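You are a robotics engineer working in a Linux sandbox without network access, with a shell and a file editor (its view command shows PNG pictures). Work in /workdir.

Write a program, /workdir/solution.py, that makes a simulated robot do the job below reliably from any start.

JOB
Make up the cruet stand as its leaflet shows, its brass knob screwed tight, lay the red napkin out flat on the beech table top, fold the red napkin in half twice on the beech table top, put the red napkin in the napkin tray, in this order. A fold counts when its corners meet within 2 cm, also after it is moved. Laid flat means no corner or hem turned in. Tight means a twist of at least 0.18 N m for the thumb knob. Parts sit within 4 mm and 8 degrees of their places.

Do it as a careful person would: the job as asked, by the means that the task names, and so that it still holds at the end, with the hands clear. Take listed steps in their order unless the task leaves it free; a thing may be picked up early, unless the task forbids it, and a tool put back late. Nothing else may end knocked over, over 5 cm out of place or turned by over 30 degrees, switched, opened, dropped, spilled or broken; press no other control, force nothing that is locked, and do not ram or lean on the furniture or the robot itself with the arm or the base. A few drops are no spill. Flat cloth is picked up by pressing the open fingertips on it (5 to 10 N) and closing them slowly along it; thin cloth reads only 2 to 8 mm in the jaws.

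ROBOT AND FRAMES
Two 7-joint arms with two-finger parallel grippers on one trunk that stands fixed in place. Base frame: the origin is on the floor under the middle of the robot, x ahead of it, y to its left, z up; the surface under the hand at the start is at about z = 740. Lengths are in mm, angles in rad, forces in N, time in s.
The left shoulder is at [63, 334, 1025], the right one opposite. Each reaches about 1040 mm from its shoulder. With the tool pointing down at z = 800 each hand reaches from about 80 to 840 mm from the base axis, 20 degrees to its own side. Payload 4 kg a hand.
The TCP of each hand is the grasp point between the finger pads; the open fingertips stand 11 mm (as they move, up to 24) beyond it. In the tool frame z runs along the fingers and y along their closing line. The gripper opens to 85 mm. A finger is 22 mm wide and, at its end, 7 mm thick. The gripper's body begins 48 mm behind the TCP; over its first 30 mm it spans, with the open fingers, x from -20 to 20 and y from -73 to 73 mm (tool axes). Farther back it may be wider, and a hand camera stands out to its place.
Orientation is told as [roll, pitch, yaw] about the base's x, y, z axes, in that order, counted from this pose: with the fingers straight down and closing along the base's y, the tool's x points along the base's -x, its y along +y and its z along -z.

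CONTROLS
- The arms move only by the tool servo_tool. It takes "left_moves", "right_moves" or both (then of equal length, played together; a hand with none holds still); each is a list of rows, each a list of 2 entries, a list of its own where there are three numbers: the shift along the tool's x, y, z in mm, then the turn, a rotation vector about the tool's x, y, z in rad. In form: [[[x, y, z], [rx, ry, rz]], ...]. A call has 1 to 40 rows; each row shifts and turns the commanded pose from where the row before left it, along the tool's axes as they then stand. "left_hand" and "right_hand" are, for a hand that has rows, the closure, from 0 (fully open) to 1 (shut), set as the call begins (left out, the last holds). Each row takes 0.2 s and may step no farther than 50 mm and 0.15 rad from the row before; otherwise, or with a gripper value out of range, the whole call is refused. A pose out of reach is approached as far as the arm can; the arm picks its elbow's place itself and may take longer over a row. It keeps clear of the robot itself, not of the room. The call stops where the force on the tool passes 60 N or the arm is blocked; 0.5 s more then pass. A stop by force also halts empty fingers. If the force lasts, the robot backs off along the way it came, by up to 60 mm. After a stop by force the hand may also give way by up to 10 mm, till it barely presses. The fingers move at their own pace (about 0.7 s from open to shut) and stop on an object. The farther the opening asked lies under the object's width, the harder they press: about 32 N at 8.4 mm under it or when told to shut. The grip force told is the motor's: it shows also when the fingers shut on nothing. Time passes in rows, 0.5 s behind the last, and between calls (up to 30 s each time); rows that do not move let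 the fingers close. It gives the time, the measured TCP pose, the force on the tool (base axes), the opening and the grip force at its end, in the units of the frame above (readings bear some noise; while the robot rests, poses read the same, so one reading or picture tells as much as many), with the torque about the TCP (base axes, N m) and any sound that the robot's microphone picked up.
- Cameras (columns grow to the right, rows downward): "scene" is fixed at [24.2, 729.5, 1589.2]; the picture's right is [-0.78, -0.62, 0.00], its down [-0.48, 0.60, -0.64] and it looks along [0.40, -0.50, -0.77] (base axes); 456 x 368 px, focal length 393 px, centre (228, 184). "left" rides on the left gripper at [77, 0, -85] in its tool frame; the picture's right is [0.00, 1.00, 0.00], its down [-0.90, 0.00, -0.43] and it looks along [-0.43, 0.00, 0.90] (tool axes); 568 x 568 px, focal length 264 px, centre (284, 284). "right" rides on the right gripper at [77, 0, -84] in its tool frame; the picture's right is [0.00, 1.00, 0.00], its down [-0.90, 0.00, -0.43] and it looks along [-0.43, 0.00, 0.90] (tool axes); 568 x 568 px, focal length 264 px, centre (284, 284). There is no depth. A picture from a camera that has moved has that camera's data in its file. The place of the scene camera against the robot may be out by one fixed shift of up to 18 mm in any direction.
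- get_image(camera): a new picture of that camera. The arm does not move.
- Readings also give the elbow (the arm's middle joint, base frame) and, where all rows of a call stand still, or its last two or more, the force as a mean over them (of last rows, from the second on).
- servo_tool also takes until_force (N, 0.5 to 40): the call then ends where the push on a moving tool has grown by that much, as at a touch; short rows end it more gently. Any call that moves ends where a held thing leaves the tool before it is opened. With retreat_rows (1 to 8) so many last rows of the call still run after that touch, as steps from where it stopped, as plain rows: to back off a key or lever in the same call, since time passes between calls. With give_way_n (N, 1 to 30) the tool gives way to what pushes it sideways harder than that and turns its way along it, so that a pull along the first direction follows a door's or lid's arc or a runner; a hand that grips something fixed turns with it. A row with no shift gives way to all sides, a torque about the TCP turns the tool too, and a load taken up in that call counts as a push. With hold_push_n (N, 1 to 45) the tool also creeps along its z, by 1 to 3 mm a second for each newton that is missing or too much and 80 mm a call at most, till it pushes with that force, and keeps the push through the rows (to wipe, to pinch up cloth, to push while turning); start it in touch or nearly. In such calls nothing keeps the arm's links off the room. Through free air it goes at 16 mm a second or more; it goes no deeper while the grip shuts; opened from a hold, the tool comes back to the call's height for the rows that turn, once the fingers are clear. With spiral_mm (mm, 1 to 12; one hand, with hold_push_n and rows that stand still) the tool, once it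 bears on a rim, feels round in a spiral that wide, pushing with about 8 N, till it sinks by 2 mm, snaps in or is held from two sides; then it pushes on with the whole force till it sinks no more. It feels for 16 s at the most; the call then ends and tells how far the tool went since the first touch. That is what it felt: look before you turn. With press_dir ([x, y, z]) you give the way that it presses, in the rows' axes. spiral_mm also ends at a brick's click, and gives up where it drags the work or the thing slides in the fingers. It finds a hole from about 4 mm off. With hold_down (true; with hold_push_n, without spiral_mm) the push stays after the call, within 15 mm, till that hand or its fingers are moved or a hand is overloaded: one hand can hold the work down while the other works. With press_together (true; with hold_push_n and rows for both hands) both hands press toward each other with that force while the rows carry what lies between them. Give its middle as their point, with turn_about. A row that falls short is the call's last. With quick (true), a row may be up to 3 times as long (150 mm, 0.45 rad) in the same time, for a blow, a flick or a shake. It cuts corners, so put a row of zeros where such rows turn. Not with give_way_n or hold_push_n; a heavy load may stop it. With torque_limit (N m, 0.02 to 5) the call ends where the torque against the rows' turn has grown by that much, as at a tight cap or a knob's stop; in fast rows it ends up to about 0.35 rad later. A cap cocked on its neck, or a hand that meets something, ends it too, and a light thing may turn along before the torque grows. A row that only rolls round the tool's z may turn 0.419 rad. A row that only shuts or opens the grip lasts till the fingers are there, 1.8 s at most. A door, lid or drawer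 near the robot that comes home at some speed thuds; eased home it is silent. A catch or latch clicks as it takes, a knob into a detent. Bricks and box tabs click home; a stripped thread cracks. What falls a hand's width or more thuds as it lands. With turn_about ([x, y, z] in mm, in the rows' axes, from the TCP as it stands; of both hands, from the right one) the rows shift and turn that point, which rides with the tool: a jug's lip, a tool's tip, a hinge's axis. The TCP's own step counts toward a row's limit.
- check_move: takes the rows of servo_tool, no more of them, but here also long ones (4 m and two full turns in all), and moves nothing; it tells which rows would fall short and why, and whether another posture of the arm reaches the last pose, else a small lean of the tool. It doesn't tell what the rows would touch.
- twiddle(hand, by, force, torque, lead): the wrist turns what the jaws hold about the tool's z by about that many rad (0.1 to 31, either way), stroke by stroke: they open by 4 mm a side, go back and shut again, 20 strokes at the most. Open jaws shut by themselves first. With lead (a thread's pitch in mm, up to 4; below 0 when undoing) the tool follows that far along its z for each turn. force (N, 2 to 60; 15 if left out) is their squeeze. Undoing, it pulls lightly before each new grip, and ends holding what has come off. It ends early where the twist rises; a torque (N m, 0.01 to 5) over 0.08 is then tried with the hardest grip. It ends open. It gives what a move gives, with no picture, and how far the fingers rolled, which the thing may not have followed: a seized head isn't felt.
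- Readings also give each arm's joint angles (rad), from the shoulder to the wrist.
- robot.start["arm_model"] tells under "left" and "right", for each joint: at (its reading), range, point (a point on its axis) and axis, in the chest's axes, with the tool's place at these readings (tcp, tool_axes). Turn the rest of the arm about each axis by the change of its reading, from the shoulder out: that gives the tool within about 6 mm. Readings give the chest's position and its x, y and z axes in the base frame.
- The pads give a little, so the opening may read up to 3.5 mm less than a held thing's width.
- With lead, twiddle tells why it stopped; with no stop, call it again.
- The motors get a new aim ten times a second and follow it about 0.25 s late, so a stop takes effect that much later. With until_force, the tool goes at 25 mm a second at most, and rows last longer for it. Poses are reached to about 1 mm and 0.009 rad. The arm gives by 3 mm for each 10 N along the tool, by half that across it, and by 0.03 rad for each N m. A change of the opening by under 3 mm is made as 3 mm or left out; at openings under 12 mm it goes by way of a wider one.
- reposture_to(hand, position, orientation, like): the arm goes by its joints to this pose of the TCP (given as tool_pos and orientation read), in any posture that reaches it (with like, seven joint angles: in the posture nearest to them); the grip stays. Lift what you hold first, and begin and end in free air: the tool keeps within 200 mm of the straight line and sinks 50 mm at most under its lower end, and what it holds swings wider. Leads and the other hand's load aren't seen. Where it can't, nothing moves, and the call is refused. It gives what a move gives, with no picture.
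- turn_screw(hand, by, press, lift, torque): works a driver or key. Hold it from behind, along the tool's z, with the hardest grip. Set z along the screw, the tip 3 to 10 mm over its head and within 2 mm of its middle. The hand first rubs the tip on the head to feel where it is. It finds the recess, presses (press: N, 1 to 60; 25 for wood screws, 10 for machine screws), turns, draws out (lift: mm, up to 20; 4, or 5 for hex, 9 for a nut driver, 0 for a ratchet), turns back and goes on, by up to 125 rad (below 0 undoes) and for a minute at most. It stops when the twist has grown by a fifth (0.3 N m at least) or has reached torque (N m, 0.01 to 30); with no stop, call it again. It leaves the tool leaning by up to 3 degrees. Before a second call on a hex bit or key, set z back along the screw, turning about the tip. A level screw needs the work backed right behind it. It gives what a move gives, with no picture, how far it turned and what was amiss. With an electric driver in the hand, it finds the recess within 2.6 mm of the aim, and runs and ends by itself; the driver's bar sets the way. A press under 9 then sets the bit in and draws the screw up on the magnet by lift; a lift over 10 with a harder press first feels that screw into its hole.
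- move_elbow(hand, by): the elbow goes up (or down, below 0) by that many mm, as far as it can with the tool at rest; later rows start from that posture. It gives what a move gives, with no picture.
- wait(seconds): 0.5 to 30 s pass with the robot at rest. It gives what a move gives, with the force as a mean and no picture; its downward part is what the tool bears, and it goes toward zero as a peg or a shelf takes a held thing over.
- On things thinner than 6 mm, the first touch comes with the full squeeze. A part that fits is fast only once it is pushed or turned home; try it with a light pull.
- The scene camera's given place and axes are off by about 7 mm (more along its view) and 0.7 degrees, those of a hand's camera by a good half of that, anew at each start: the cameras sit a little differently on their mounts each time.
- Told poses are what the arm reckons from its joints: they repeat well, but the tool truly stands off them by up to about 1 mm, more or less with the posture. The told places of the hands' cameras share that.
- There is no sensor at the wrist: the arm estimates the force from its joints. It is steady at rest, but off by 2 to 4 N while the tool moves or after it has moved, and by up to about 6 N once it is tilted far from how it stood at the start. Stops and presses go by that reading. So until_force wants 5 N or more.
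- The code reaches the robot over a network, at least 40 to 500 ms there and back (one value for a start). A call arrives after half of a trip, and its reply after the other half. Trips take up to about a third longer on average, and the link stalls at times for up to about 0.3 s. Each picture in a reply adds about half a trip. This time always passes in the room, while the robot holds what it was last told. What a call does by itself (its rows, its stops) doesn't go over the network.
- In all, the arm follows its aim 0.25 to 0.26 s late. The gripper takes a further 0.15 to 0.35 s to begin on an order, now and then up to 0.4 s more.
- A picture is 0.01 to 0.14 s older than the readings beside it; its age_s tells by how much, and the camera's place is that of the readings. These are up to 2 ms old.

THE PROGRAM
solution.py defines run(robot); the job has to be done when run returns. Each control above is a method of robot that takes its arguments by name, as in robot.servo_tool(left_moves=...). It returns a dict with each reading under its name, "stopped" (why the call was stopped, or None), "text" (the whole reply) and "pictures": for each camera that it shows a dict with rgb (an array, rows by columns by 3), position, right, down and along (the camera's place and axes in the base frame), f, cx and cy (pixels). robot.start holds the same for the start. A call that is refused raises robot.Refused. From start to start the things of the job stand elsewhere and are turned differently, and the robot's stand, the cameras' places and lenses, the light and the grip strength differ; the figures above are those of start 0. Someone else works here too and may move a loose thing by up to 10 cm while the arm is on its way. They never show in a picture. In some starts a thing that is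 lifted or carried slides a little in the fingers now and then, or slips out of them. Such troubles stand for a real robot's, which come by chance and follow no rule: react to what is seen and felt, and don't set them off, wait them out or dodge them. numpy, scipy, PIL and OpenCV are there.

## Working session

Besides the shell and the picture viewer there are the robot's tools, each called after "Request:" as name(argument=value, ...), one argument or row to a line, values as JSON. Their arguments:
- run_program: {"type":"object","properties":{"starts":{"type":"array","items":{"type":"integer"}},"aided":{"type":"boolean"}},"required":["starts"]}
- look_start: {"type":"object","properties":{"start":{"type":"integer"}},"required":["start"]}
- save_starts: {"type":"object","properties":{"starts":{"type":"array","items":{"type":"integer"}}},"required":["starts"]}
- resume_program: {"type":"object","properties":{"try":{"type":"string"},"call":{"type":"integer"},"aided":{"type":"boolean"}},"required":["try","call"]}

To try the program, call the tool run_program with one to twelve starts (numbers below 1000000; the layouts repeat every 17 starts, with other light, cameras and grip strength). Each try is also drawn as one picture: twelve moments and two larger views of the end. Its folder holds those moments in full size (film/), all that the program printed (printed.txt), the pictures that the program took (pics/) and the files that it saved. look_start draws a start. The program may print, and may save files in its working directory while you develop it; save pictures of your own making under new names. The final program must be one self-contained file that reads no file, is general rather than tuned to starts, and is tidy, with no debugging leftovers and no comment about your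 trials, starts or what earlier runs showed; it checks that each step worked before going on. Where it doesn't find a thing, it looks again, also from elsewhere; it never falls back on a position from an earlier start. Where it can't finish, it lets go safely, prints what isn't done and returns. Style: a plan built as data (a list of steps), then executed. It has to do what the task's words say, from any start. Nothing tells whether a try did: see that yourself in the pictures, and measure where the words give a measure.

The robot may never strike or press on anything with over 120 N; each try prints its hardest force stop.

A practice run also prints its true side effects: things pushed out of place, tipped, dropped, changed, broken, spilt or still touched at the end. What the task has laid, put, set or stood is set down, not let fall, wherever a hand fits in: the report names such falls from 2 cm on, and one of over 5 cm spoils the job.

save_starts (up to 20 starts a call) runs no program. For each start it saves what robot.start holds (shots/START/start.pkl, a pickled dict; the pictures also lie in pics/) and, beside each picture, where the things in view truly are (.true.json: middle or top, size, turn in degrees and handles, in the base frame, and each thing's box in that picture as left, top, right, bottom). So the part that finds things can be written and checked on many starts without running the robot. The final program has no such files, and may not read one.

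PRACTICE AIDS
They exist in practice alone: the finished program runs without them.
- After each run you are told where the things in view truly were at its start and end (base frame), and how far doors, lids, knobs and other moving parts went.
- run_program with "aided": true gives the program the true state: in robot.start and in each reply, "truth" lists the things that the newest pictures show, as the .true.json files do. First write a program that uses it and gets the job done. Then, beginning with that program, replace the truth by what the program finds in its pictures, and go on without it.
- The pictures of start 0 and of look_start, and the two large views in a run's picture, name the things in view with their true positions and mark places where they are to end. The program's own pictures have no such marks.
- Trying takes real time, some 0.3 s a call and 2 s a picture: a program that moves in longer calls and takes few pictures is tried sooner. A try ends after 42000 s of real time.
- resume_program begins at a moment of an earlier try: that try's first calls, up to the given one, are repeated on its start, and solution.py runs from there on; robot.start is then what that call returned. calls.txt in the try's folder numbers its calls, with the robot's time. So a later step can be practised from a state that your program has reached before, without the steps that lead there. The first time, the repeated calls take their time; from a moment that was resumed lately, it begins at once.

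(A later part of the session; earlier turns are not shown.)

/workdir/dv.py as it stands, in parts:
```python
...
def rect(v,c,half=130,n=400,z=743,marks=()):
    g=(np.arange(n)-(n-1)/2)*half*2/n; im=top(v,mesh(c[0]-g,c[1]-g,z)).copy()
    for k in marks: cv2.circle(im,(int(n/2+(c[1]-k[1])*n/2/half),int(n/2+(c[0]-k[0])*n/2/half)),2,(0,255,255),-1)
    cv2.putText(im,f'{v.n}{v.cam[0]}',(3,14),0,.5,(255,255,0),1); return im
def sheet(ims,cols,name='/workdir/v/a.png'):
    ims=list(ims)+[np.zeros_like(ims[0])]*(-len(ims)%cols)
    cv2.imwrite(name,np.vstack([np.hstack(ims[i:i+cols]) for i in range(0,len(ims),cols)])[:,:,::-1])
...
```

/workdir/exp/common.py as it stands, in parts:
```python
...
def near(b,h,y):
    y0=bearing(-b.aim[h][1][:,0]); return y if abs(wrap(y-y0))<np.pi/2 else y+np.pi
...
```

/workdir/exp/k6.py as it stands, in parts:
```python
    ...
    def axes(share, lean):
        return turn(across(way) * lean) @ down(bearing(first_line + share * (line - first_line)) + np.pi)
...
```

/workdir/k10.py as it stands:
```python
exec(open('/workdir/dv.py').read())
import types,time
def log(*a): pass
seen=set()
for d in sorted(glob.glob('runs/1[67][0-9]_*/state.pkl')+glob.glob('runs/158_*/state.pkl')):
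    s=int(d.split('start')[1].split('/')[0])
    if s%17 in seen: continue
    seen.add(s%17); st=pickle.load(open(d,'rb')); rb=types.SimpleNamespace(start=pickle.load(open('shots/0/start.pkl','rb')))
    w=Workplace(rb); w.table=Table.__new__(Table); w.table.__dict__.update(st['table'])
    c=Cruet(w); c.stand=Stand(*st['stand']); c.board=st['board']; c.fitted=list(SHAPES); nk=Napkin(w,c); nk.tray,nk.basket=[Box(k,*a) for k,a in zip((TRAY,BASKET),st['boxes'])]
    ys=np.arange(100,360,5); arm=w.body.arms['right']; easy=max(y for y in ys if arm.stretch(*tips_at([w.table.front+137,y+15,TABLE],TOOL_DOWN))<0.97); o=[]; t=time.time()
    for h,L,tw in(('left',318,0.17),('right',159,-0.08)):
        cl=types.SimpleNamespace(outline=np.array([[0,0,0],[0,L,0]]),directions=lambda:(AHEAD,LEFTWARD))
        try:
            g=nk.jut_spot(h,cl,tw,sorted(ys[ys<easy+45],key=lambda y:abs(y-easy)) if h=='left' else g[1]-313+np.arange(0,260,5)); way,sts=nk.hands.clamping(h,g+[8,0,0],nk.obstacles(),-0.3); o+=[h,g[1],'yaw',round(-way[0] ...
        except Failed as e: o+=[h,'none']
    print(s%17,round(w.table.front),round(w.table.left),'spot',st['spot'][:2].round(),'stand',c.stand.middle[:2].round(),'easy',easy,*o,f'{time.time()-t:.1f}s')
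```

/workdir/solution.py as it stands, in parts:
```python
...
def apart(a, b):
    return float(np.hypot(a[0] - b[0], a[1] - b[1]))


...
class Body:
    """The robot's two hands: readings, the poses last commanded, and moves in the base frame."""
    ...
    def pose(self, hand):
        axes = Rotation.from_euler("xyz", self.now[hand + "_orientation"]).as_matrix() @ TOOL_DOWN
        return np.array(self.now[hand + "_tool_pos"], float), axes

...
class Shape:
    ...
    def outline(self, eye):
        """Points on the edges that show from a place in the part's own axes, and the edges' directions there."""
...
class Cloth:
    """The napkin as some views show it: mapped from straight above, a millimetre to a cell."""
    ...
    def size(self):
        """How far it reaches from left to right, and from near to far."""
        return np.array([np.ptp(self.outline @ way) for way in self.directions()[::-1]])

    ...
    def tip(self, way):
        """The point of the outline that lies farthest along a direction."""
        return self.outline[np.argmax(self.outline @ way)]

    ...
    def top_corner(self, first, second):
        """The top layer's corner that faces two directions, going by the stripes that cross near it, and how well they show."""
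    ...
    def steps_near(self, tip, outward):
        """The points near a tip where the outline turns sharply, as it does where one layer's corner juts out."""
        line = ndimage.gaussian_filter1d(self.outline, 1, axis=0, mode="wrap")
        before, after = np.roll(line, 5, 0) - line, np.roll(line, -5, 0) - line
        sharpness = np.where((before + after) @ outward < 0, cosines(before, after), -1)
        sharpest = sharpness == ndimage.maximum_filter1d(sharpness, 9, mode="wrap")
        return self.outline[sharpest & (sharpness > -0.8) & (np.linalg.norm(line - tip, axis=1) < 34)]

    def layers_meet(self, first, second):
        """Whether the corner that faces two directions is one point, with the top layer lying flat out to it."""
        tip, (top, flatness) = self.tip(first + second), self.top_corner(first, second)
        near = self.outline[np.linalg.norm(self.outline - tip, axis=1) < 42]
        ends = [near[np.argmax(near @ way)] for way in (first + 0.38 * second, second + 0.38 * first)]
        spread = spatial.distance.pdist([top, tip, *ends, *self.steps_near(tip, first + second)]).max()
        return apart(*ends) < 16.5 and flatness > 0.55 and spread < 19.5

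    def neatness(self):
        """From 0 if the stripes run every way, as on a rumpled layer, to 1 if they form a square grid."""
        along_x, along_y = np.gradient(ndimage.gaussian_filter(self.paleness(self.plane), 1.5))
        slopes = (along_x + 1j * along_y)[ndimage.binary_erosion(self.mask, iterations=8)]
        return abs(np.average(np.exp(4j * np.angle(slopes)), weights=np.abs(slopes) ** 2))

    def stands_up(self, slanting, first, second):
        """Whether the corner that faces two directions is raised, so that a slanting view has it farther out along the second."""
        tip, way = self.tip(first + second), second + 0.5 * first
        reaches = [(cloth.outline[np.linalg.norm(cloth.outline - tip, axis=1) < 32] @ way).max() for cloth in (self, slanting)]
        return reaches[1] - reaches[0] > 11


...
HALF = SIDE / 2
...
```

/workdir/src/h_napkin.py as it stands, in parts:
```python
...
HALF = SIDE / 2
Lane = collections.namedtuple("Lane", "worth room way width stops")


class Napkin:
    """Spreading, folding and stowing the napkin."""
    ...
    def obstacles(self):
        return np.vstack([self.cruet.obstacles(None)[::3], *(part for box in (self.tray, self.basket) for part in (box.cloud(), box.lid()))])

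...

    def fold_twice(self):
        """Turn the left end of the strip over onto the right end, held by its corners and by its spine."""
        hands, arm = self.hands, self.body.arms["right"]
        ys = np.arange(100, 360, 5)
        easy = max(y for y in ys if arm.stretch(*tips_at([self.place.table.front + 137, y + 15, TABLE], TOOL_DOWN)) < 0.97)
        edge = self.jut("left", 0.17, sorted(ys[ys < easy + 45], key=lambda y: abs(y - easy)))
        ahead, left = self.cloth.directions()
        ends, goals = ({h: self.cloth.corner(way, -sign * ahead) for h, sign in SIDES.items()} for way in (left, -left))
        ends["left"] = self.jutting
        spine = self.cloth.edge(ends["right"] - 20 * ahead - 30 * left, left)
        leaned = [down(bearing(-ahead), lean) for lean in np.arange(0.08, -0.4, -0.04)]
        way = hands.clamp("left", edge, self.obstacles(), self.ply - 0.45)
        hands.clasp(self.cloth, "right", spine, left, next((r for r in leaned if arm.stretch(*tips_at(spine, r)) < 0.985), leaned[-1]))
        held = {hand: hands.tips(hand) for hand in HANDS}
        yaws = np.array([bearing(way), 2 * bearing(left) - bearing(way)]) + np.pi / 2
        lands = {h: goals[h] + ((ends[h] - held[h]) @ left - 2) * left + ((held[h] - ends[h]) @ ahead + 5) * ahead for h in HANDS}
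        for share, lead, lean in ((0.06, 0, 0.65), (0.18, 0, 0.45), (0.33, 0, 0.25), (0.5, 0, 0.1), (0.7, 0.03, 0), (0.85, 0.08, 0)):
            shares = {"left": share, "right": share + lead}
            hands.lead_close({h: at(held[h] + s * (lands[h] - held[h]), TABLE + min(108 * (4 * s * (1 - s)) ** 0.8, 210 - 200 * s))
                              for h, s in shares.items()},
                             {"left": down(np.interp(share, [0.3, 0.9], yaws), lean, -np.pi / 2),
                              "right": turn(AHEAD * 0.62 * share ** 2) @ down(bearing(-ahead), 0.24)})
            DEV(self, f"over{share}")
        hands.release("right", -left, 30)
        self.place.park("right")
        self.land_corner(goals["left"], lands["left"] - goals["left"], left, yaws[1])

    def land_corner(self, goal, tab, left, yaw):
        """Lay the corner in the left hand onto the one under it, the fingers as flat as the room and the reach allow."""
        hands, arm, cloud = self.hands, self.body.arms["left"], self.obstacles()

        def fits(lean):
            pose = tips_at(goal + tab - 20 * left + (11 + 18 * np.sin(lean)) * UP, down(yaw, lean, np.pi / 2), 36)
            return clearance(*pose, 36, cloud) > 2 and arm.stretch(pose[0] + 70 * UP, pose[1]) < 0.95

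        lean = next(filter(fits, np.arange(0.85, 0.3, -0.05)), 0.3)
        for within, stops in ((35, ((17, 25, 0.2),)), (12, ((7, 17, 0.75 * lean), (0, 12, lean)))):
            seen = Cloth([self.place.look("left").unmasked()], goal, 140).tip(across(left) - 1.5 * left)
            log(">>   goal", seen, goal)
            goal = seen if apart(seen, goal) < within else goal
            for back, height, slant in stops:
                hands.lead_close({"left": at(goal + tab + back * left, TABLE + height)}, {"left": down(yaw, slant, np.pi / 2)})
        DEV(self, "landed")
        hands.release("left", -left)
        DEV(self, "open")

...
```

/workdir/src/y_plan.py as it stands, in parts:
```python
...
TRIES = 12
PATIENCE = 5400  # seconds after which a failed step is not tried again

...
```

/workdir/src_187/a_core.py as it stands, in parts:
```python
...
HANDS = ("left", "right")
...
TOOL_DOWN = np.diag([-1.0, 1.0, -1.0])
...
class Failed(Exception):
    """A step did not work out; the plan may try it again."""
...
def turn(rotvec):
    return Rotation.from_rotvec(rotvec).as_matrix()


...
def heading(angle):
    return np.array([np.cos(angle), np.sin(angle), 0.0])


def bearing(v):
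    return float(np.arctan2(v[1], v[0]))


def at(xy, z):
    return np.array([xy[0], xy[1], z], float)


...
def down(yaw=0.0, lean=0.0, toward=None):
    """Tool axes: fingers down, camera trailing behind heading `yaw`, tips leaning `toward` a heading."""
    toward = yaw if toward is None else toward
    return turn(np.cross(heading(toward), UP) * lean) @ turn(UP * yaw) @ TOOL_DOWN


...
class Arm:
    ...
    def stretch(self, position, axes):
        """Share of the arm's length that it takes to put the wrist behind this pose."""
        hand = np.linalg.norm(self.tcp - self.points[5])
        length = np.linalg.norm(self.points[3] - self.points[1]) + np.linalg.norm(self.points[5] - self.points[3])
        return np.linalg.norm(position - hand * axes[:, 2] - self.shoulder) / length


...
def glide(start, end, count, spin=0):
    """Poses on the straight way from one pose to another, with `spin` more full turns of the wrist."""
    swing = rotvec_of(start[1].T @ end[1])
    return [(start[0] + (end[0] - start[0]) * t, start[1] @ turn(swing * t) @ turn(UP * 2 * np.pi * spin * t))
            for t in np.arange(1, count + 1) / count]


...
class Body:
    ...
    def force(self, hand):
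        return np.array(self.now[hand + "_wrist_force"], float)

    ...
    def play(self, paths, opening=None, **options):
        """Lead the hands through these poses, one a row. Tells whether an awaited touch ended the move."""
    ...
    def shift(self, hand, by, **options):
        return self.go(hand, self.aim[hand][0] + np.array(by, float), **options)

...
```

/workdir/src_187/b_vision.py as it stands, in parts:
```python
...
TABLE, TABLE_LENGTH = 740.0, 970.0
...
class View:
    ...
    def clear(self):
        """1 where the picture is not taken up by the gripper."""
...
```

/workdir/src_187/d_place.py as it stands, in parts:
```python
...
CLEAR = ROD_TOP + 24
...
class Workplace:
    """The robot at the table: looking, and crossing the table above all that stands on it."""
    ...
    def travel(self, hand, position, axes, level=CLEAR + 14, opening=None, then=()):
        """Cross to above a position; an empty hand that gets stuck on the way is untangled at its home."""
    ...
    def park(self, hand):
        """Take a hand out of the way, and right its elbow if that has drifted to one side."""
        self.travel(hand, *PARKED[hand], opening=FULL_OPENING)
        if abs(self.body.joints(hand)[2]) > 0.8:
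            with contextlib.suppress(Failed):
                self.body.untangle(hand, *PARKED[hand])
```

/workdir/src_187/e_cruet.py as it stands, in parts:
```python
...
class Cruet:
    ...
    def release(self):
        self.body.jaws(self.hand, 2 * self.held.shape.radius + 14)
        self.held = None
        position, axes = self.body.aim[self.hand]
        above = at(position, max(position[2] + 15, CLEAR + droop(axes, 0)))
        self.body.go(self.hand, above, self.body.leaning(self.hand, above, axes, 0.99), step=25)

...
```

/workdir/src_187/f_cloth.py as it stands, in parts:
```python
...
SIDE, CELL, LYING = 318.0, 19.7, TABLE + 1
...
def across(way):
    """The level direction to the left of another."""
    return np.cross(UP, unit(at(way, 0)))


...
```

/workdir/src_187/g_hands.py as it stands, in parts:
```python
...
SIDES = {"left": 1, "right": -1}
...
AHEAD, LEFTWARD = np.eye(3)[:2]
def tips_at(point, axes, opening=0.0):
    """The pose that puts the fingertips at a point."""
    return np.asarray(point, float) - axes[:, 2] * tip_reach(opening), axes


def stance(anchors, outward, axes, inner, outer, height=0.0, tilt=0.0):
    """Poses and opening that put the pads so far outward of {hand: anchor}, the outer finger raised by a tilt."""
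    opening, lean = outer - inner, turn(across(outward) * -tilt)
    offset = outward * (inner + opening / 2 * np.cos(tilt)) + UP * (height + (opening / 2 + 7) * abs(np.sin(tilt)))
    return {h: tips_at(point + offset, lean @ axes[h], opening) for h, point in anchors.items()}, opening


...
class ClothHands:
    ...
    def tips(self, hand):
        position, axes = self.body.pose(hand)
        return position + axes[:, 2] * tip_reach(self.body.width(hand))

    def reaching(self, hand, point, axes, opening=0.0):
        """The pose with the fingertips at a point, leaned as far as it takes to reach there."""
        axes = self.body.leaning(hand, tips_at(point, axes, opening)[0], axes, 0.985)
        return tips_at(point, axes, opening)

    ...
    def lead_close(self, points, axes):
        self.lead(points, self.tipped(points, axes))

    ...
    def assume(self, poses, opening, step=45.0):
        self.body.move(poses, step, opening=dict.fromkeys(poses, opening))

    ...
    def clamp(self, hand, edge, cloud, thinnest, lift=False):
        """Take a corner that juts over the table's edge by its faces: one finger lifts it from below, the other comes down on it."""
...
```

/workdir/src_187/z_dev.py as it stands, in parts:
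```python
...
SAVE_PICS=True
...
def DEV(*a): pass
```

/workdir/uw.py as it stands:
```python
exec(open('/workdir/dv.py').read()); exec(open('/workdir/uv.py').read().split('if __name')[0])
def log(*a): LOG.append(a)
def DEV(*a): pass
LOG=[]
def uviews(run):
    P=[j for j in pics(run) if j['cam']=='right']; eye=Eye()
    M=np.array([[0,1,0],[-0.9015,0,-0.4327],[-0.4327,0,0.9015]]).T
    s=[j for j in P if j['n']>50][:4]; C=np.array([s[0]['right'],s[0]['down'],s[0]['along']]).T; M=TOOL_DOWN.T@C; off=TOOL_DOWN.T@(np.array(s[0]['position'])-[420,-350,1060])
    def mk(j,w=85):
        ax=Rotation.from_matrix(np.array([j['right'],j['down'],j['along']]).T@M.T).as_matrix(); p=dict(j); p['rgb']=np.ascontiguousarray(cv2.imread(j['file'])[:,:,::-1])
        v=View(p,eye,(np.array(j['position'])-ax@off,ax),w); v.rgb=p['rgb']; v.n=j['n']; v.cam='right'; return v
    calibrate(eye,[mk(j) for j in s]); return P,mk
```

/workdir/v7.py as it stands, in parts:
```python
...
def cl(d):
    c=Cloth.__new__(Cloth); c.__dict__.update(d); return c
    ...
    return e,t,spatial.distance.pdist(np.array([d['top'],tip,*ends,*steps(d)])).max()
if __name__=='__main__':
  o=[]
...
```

```bash
cd /workdir; cat sub.py; python3 - <<'E'
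p='/workdir/src/h_napkin.py'; s=open(p).read()
old=s[s.index('    def fold_twice(self):'):s.index('    def land_corner(')]
open('/workdir/exp/old_fold2.txt','w').write(old)
new='''    def fold_twice(self):
        """Turn the left end of the strip over onto the right end, held by its corners and by its spine."""
        hands, arm = self.hands, self.body.arms["right"]
        ys = np.arange(100, 360, 5)
        easy = max(y for y in ys if arm.stretch(*tips_at([self.place.table.front + 137, y + 15, TABLE], TOOL_DOWN)) < 0.97)
        edge = self.jut("left", 0.17, sorted(ys[ys < easy + 45], key=lambda y: abs(y - easy)))
        ahead, left = self.cloth.directions()
        ends, goals = ({h: self.cloth.corner(way, -sign * ahead) for h, sign in SIDES.items()} for way in (left, -left))
        ends["left"], inset = self.jutting, np.clip(ends["right"][0] - edge[0] - ABREAST + 6, 12, 20)
        spine = self.cloth.edge(ends["right"] - inset * ahead - 30 * left, left)
        leaned = [down(bearing(-ahead), lean) for lean in np.arange(0.08, -0.4, -0.04)]
        way = hands.clamp("left", edge, self.obstacles(), self.ply - 0.45)
        hands.clasp(self.cloth, "right", spine, left, next((r for r in leaned if arm.stretch(*tips_at(spine, r)) < 0.985), leaned[-1]))
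        held = {hand: hands.tips(hand) for hand in HANDS}
        yaws = np.array([bearing(way), 2 * bearing(left) - bearing(way)]) + np.pi / 2
        lands = {h: goals[h] + ((ends[h] - held[h]) @ left - 2) * left + ((held[h] - ends[h]) @ ahead + 5) * ahead for h in HANDS}
        for share, lead, lean in ((0.06, 0, 0.65), (0.18, 0, 0.45), (0.33, 0, 0.25), (0.5, 0, 0.1), (0.7, 0.03, 0), (0.85, 0.08, 0)):
            points = {h: at(held[h] + s * (lands[h] - held[h]), TABLE + min(108 * (4 * s * (1 - s)) ** 0.8, 210 - 200 * s))
                      for h, s in zip(HANDS, (share, share + lead))}
            hands.lead_close(staggered(points, share),
                             {"left": down(np.interp(share, [0.3, 0.9], yaws), lean, -np.pi / 2),
                              "right": turn(AHEAD * 0.62 * share ** 2) @ down(bearing(-ahead), 0.24)})
            DEV(self, f"over{share}")
        hands.release("right", -left, 30)
        self.place.park("right")
        self.land_corner(goals["left"], lands["left"] - goals["left"], left, yaws[1])

'''
s=s.replace(old,new)
s=s.replace('''Lane = collections.namedtuple("Lane", "worth room way width stops")
''','''ABREAST = 119  # how far ahead of the left hand the right one has to be for its forearm to pass the left wrist
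Lane = collections.namedtuple("Lane", "worth room way width stops")


def staggered(points, share):
    """These points of two hands that have gone a share of their way to the right; if they are close, the right one leads."""
    gap = points["right"] - points["left"]
    lead = np.clip(gap[1] + 2 * (ABREAST - gap[0]), 0, min(200 * share, 50))
    return {"left": points["left"] + lead * share * LEFTWARD, "right": points["right"] - lead * (1 - share) * LEFTWARD}
''')
open(p,'w').write(s)
import textwrap
open('/workdir/exp/air.py','w').write(textwrap.dedent(old).replace('def fold_twice','def old_fold_twice')+'''
import types
DEV_LOG=True; SAVE_PICS=False
class Fake:
    def __init__(s,fl,nl,nr,fr,ang): s.c=[at(p,LYING) for p in (fl,nl,nr,fr)]; s.ang=ang
    def directions(s): return heading(s.ang),heading(s.ang+np.pi/2)
    def corner(s,a,b): return max(s.c,key=lambda p:(p-np.mean(s.c,0))@(a+b))
    def edge(s,p,w):
        n=across(s.c[0]-s.c[1]); return p+w*((s.c[0]-p)@n)/(w@n)
CASES=dict(shear=Fake((360,334),(225,290),(281,-18),(421,16),.2),pleat=Fake((337,303),(225,290),(243,11),(421,1),.17),
   narrow=Fake((358,312),(225,290),(279,-20),(420,4),.17),usual=Fake((378,316),(225,290),(279,-20),(432,6),.17))
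def run(robot):
    place=Workplace(robot); body=place.body; body.heeds_losses=False
    place.table=types.SimpleNamespace(front=255,leaflet_foot=900)
    n=Napkin(place,None); n.ply=-5; H=n.hands
    n.obstacles=lambda: np.array([[2000.,0,0],[2000.,10,0]])
    H.check_hold=lambda: None; H.squeeze=lambda *a,**k: None; n.land_corner=lambda *a: None
    def clasp(cloth,hand,edge,outward,axes):
        poses,_=stance({hand:edge},outward,{hand:axes},-31,8)
        place.travel(hand,at(poses[hand][0],CLEAR),poses[hand][1],opening=39)
        poses,_=stance({hand:at(edge-31*outward,TABLE+2)},outward,{hand:axes},0,16,tilt=-2/23)
        H.assume({hand:(poses[hand][0]-5*outward,poses[hand][1])},4,20)
    H.clasp=clasp; F=[]
    def lead(points,axes,step=20.,**o):
        paths={h:glide(body.aim[h],H.reaching(h,p,axes[h]),9) for h,p in points.items()}
        for i in (0,3,6):
            body.play({h:p[i:i+3] for h,p in paths.items()})
            F.append(round(np.linalg.norm(body.force('left')-body.force('right'))/2))
            if F[-1]>22: raise Failed('touch')
        F.append(tuple((H.tips('right')-H.tips('left'))[:2].round().astype(int).tolist()))
    H.lead=lead; t0=_time.time()
    for name,new in PLAN:
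        if _time.time()-t0>400: break
        c=CASES[name]; F.clear()
        def jut(hand,twist,ys):
            place.park('right'); place.park('left'); place.travel('left',at([300,170],1000),down(np.pi),opening=85)
            n.cloth=c; n.jutting=c.c[1]; return at([237,c.edge(at([249,250],LYING),LEFTWARD)[1]],LYING)
        n.jut=jut
        try: (Napkin.fold_twice if new else old_fold_twice)(n); r='ok'
        except Failed as e:
            r=str(e)[:90]
            try: body.shift('right',[45,-25,0],step=10); body.shift('right',[0,-30,120])
            except Failed: pass
        print(name,'new' if new else 'old',r,*F,f'[{_time.time()-t0:.0f}]')
''')
open('/workdir/exp/air1.py','w').write("PLAN=[('shear',0),('shear',1),('pleat',0),('pleat',1),('narrow',0),('narrow',1),('usual',0),('usual',1)]\n")
E
./mk.sh exp/air.py exp/air1.py
```

```text
import os as _o
def sub(path, old, new, n=1):
    path=_o.path.join('/workdir',path)
    s=open(path).read(); assert s.count(old)>=1,(path,old); open(path,'w').write(s.replace(old,new,n))

def between(path,a,b,new):
    path=_o.path.join('/workdir',path)
    s=open(path).read(); i=s.index(a); j=s.index(b,i) if b else len(s); open(path,'w').write(s[:i]+new+s[j:])

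def put(path,a,b,new):
    s=open(path).read(); i=s.index(a); j=s.index(b,i) if b else len(s); open(path,'w').write(s[:i]+new+s[j:])
```

Request:
resume_program(
  try="187_start246",
  call=1,
)

```text
start 246: the program ran to its end; ended at 376 s after 206 calls; force stops 0; side effects: none; picture: runs/188_start246/film.png
truly, at the start (base frame, mm): cruet stand middle [722.0, 333.0, 803.0], turned 86.0 degrees; handle post middle [576.0, 414.0, 796.0], turned -94.0 degrees; salt shaker middle [560.0, 324.0, 778.0], turned 139.0 degrees; pepper shaker middle [465.0, 137.0, 778.0], turned -166.0 degrees; sesame oil cruet middle [462.0, 338.0, 784.0], turned 166.0 degrees; rice vinegar cruet middle [605.0, 94.0, 784.0], turned 30.0 degrees; thumb knob middle [544.0, 172.0, 751.0], turned 118.0 degrees; red napkin middle [842.0, -280.0, 770.0], its own corners [[729.0, -217.0, 759.0], [812.0, -384.0, 756.0], [966.0, -328.0, 757.0], [867.0, -178.0, 757.0]], 32% lying open; beech table top top [748.0, 0.0, 740.0], turned -90.0 degrees; napkin tray top [558.0, -320.0, 745.0], turned -90.0 degrees; napkin tray middle [558.0, -320.0, 754.0], turned -90.0 degrees; peg board middle [546.0, 416.0, 755.0], turned -94.0 degrees
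truly, at the end (base frame, mm): cruet stand middle [722.0, 333.0, 803.0], turned 86.0 degrees; handle post middle [576.0, 414.0, 796.0], turned -94.0 degrees; salt shaker middle [560.0, 324.0, 778.0], turned 139.0 degrees; pepper shaker middle [465.0, 137.0, 778.0], turned -166.0 degrees; sesame oil cruet middle [462.0, 338.0, 784.0], turned 166.0 degrees; rice vinegar cruet middle [605.0, 94.0, 784.0], turned 30.0 degrees; thumb knob middle [544.0, 172.0, 751.0], turned 118.0 degrees; red napkin middle [842.0, -280.0, 770.0], its own corners [[729.0, -217.0, 759.0], [812.0, -384.0, 756.0], [966.0, -328.0, 757.0], [867.0, -178.0, 757.0]], 32% lying open; beech table top top [748.0, 0.0, 740.0], turned -90.0 degrees; napkin tray top [558.0, -320.0, 745.0], turned -90.0 degrees; napkin tray middle [558.0, -320.0, 754.0], turned -90.0 degrees; splash collar middle [523.0, -615.0, 753.0], turned -90.0 degrees
shear old touch 2 1 2 (110, 31) 3 9 24 [27]
shear new ok 1 1 1 (114, 17) 2 3 2 (114, -5) 2 2 2 (115, -6) 2 2 2 (116, -7) 1 2 2 (118, -3) 1 2 2 (121, 3) [70]
pleat old the arm's shoulder has turned over [81]
pleat new ok 2 1 2 (99, -7) 2 1 2 (108, -26) 2 1 1 (118, -8) 2 2 1 (128, -2) 1 2 2 (144, -12) 1 1 1 (157, -27) [127]
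narrow old the arm's shoulder has turned over [139]
narrow new ok 2 2 2 (116, 0) 2 2 1 (117, -8) 2 2 1 (117, -6) 2 2 2 (118, -2) 2 2 1 (119, 2) 2 2 2 (123, 6) [182]
usual old the arm's shoulder has turned over [192]
usual new ok 2 2 2 (124, 10) 2 3 2 (125, 11) 2 2 2 (123, 9) 2 2 2 (123, 8) 1 2 2 (124, 11) 2 2 2 (126, 5) [233]
```

```bash
cd /workdir; cp final_187.py solution.py; cat > v9.py <<'E'
exec(open('/workdir/uw.py').read())
T={238:14,239:9,240:28,243:13,244:12,245:20,246:12,247:19}; top_=[];bot=[];mid=[]; KEEP={}
for s,sp in T.items():
    P,mk=uviews(f'187_start{s}'); V=[mk(j) for j in P[-3:]]; z=750
    c=np.array(P[-3]['position'])+[77,0,0]
    big=Cloth([V[0]],c,200,z); ah,le=big.directions(); tip=big.tip(-le-ah)
    A=Cloth([V[1]],tip,110,z,600); B=Cloth([V[2]],tip,110,z,600); LOG.clear()
    A.layers_meet(-ah,-le); A.stands_up(B,-ah,-le); B.layers_meet(-ah,-le)
    print(s,sp,big.size().round(),round(big.neatness(),2),[l[1:] for l in LOG])
    t=A.tip(-le-ah); top_.append(rect(V[0],big.middle,110,190,z)); mid.append(rect(V[1],t+[20,20,0],45,190,z,[A.top_corner(-ah,-le)[0]])); bot.append(rect(V[2],t+[20,20,0],45,190,z,[B.top_corner(-ah,-le)[0]]))
sheet(top_+mid+bot,8)
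E
timeout 200 python3 v9.py
```

```text
238 14 [165. 168.] 0.85 [(13, 10, 99, 13), (2,), (16, 10, 99, 16)]
239 9 [161. 163.] 0.78 [(6, 7, 100, 7), (-1,), (9, 6, 98, 9)]
240 28 [158. 166.] 0.85 [(0, 8, 98, 8), (3,), (6, 8, 98, 8)]
243 13 [165. 166.] 0.8 [(11, 11, 98, 12), (1,), (1, 5, 99, 5)]
244 12 [161. 165.] 0.83 [(9, 9, 97, 9), (0,), (17, 11, 99, 17)]
245 20 [165. 168.] 0.79 [(13, 15, 97, 15), (6,), (21, 22, 98, 22)]
246 12 [161. 160.] 0.85 [(0, 7, 100, 7), (0,), (0, 4, 100, 4)]
247 19 [168. 165.] 0.79 [(14, 17, 99, 17), (2,), (16, 20, 99, 20)]
```

View /workdir/v/a.png

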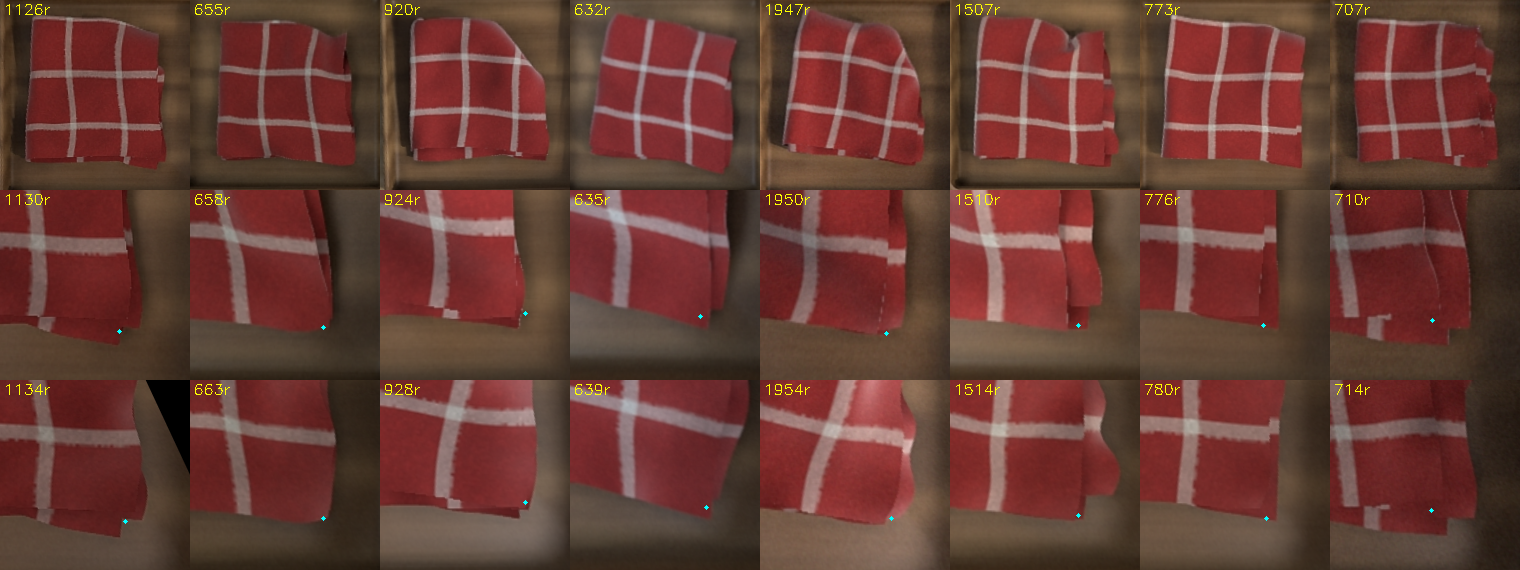

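```bash
cd /workdir; cat exp/full.py; nproc; cat > v10.py <<'E'
exec(open('/workdir/v7.py').read().split('if __name')[0])
def cut(B):
    ah,le=B.directions(); o=B.outline; return max(((o@a).max()+(o@b).max()-(o@(a+b)).max()) for a in (ah,-ah) for b in (le,-le))
o=[]
for d in D:
    A=cl(d); f,s=-d['ah'],-d['le']; tip=A.tip(f+s); near=A.outline[np.linalg.norm(A.outline-tip,axis=1)<42]
    ends=[near[np.argmax(near@w)] for w in (f+0.38*s,s+0.38*f)]; sp=spatial.distance.pdist([d['top'],tip,*ends,*A.steps_near(tip,f+s)]).max()
    if apart(*ends)<16.5 and sp<19.5 and d['flat']>.55 and d['up']<=11:
        B=cl(d['big']); o.append(f"{d['S']:.0f}{d['kind'][0]} m{sp:.0f} u{d['up']} a{B.mask.sum()/HALF**2*100:.0f} c{cut(B):.0f}")
print(' | '.join(o))
for s,sp in {238:14,239:9,240:28,243:13,244:12,245:20,246:12,247:19}.items():
    P,mk=uviews(f'187_start{s}'); B=Cloth([mk(P[-3])],np.array(P[-3]['position'])+[77,0,0],200,750); print(s,sp,f"a{B.area/HALF**2*100:.0f} c{cut(B):.0f}",end=' | ')
E
timeout 100 python3 v10.py; echo; tail -c 1800 runs/185_start199/solution.py | head -5; grep -n "^S=" -A3 runs/185_start199/solution.py | cut -c1-150; head -3 exp/dv2.py | cut -c1-150; ls -t exp | head -8
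```

```text
VERB[0]=2
DEVCAMS.update(lifted='r'); _D=DEV
def pairs(C):
    return min(max(np.linalg.norm(C[a]-C[b]),np.linalg.norm(C[c]-C[d])) for a,b,c,d in ((0,1,3,2),(0,3,1,2)))
def DEV(o,tag,*a):
    if tag in('c72','c38','c16','goal','drag','releasedright','releasedleft','over0.5','over0.06','over0.18','over0.33','over0.7','over0.85','open','unpinched'): return
    if tag[:4] in('taut','pinc','laid') and STEP[0].startswith('lay'): return log('>>  ',tag)
    _D(o,tag,*a)
    if tag in('strip','packet','stowed'):
        C=corners(o.body); log('>> RESULT%d'%(1+('strip','packet','stowed').index(tag)),round(pairs(C)) if tag=='strip' else spread(C))
T0=_time.time(); CAP=64*60; STEP=['']
_lg=Body.call
def _capped(self,control,**a):
    if _time.time()-T0>CAP: log('!! TIME CAP'); raise SystemExit
    return _lg(self,control,**a)
Body.call=_capped
_co=carry_out
def carry_out(step):
    STEP[0]=step.name; ok=_co(step)
    n={'lay the napkin out flat':'flat','fold the napkin in half again':'fold2'}.get(step.name,step.name)
    log(f'>> == {n}: {ok} call {_n[0]} real {(_time.time()-T0)/60:.0f} min'); return ok
_cc=Napkin.check_corner
def _cc2(self,side,level):
    TAG[0]=f'corner{side} {level}'
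    try: return _cc(self,side,level)
    finally: TAG[0]=''
Napkin.check_corner=_cc2
def run(robot):
    place=Workplace(robot); cruet=Cruet(place); nk=Napkin(place,cruet); plan=make_plan(cruet,nk)
    execute(plan,place.body)
    while STEP[0]=='draw the left hand clear' and _time.time()-T0<CAP-8*60:
        log('!! FAILED DONE'); execute(plan[[s.name for s in plan].index('lay the napkin out flat'):],place.body)
    log('!! FAILED END',STEP[0][:8])
2
7p m9 u0 a97 c25 | 7p m5 u0 a97 c13 | 7s m10 u0 a98 c15 | 8s m7 u0 a99 c34 | 8p m17 u0 a97 c17 | 9p m9 u2 a96 c19 | 9p m6 u0 a89 c22 | 9p m8 u0 a91 c21 | 9p m5 u0 a91 c21 | 10p m7 u-2 a90 c24 | 10s m7 u4 a96 c26 | 10p m8 u0 a94 c16 | 10s m3 u0 a96 c17 | 11p m9 u0 a93 c17 | 11s m10 u-2 a97 c12 | 11p m5 u0 a99 c10 | 11p m15 u0 a93 c16 | 12s m16 u-2 a94 c32 | 12s m5 u4 a99 c8 | 12p m5 u2 a102 c15 | 12p m10 u7 a87 c19 | 12p m5 u-2 a92 c10 | 12s m5 u5 a100 c12 | 12s m5 u6 a95 c24 | 12s m15 u3 a101 c40 | 12s m7 u5 a86 c72 | 12s m10 u0 a98 c40 | 12p m2 u6 a95 c15 | 12s m7 u-1 a95 c14 | 12p m6 u5 a94 c21 | 13p m10 u0 a92 c34 | 13s m14 u0 a96 c25 | 13p m9 u0 a93 c17 | 13p m14 u2 a92 c20 | 13p m9 u0 a97 c23 | 13s m4 u1 a95 c32 | 13s m10 u5 a97 c24 | 14s m8 u0 a95 c8 | 14p m4 u4 a94 c13 | 14p m4 u4 a99 c11 | 14p m3 u4 a91 c15 | 14s m12 u-1 a93 c22 | 14p m14 u-2 a91 c27 | 14s m10 u3 a92 c33 | 14s m8 u1 a97 c32 | 14s m17 u0 a98 c12 | 15s m4 u1 a95 c11 | 15p m13 u-3 a96 c13 | 15s m4 u0 a98 c33 | 15s m12 u-2 a97 c9 | 16p m8 u1 a95 c19 | 16p m15 u-2 a97 c17 | 16s m17 u0 a97 c33 | 16p m6 u1 a93 c18 | 17p m10 u-1 a93 c13 | 17p m7 u-3 a90 c17 | 17s m9 u0 a97 c14 | 17s m6 u0 a98 c14 | 18s m10 u0 a101 c15 | 18s m15 u4 a90 c29 | 18s m10 u-2 a96 c20 | 18s m9 u0 a99 c18 | 18p m11 u-1 a95 c17 | 18s m18 u-4 a96 c31 | 20s m8 u9 a94 c6 | 21p m13 u0 a96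 c15 | 23s m5 u3 a97 c13 | 24s m13 u0 a97 c25 | 24s m9 u0 a99 c21 | 205s m12 u1 a106 c26
238 14 a97 c33 | 239 9 a94 c30 | 240 28 a87 c72 | 243 13 a98 c27 | 244 12 a86 c66 | 245 20 a96 c37 | 246 12 a94 c23 | 247 19 a99 c31 | 
00,100,100,0)[u[1]+20:u[1]+180,u[0]+20:u[0]+180]; save(cv2.resize(im,(400,400),interpolation=cv2.INTER_CUBIC),name)
    b.go(h,at(pos,900),down(frm))
VERB[0]=2
DEVCAMS.update(lifted='r'); _D=DEV
def pairs(C):
2660:S=0
2661-# dev hooks for the integrated program
2662-VERB=[1]
2663-KN2={}
# dev hooks for the integrated program
VERB=[1]
KN2={}
air1.py
air.py
old_fold2.txt
full.py
loop.py
e2.py
e1.py
q3.py
```

```bash
cd /workdir; sed -i 's/^PATIENCE = 5400 /PATIENCE = 10800 /' src/y_plan.py; python3 fin.py; cp solution.py final_189.py; cp -r src src_189; diff final_187.py final_189.py
cat >> solution.py <<E


import time as _time
_END = min(_time.time(), $(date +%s) + 30) + 57 * 60
_call, _carry_out, _step = Body.call, carry_out, [""]


def _note(*words):
    with open("log.txt", "a") as f:
        f.write(" ".join(map(str, words)) + "\n")


def _capped(self, control, **arguments):
    if _time.time() > _END:
        print("TIME CAP in", _step[0])
        raise RuntimeError("practice time cap")
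    reply = _call(self, control, **arguments)
    if _step[0].endswith("half again") and "left_moves" in arguments and "right_moves" in arguments:
        _note("  over", (self.pose("right")[0] - self.pose("left")[0]).round(), self.force("left").round(), self.force("right").round())
    return reply


def carry_out(step):
    _step[0] = step.name
    worked = _carry_out(step)
    _note(step.name, worked, round((_END - _time.time()) / 60))
    return worked


Body.call = _capped
E
python3 -m py_compile solution.py
```

```text
unused: []
undefined: set() lines 2617 widest 142
2057a2058
> ABREAST = 119  # how far ahead of the left hand the right one has to be for its forearm to pass the left wrist
2060a2062,2068
> def staggered(points, share):
>     """These points of two hands that have gone a share of their way to the right; if they are close, the right one leads."""
>     gap = points["right"] - points["left"]
>     lead = np.clip(gap[1] + 2 * (ABREAST - gap[0]), 0, min(200 * share, 50))
>     return {"left": points["left"] + lead * share * LEFTWARD, "right": points["right"] - lead * (1 - share) * LEFTWARD}
> 
> 
2412,2413c2420,2421
<         ends["left"] = self.jutting
<         spine = self.cloth.edge(ends["right"] - 20 * ahead - 30 * left, left)
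---
>         ends["left"], inset = self.jutting, np.clip(ends["right"][0] - edge[0] - ABREAST + 6, 12, 20)
>         spine = self.cloth.edge(ends["right"] - inset * ahead - 30 * left, left)
2421,2423c2429,2431
<             shares = {"left": share, "right": share + lead}
<             hands.lead_close({h: at(held[h] + s * (lands[h] - held[h]), TABLE + min(108 * (4 * s * (1 - s)) ** 0.8, 210 - 200 * s))
<                               for h, s in shares.items()},
---
>             points = {h: at(held[h] + s * (lands[h] - held[h]), TABLE + min(108 * (4 * s * (1 - s)) ** 0.8, 210 - 200 * s))
>                       for h, s in zip(HANDS, (share, share + lead))}
>             hands.lead_close(staggered(points, share),
2543c2551
< PATIENCE = 5400  # seconds after which a failed step is not tried again
---
> PATIENCE = 10800  # seconds after which a failed step is not tried again
```

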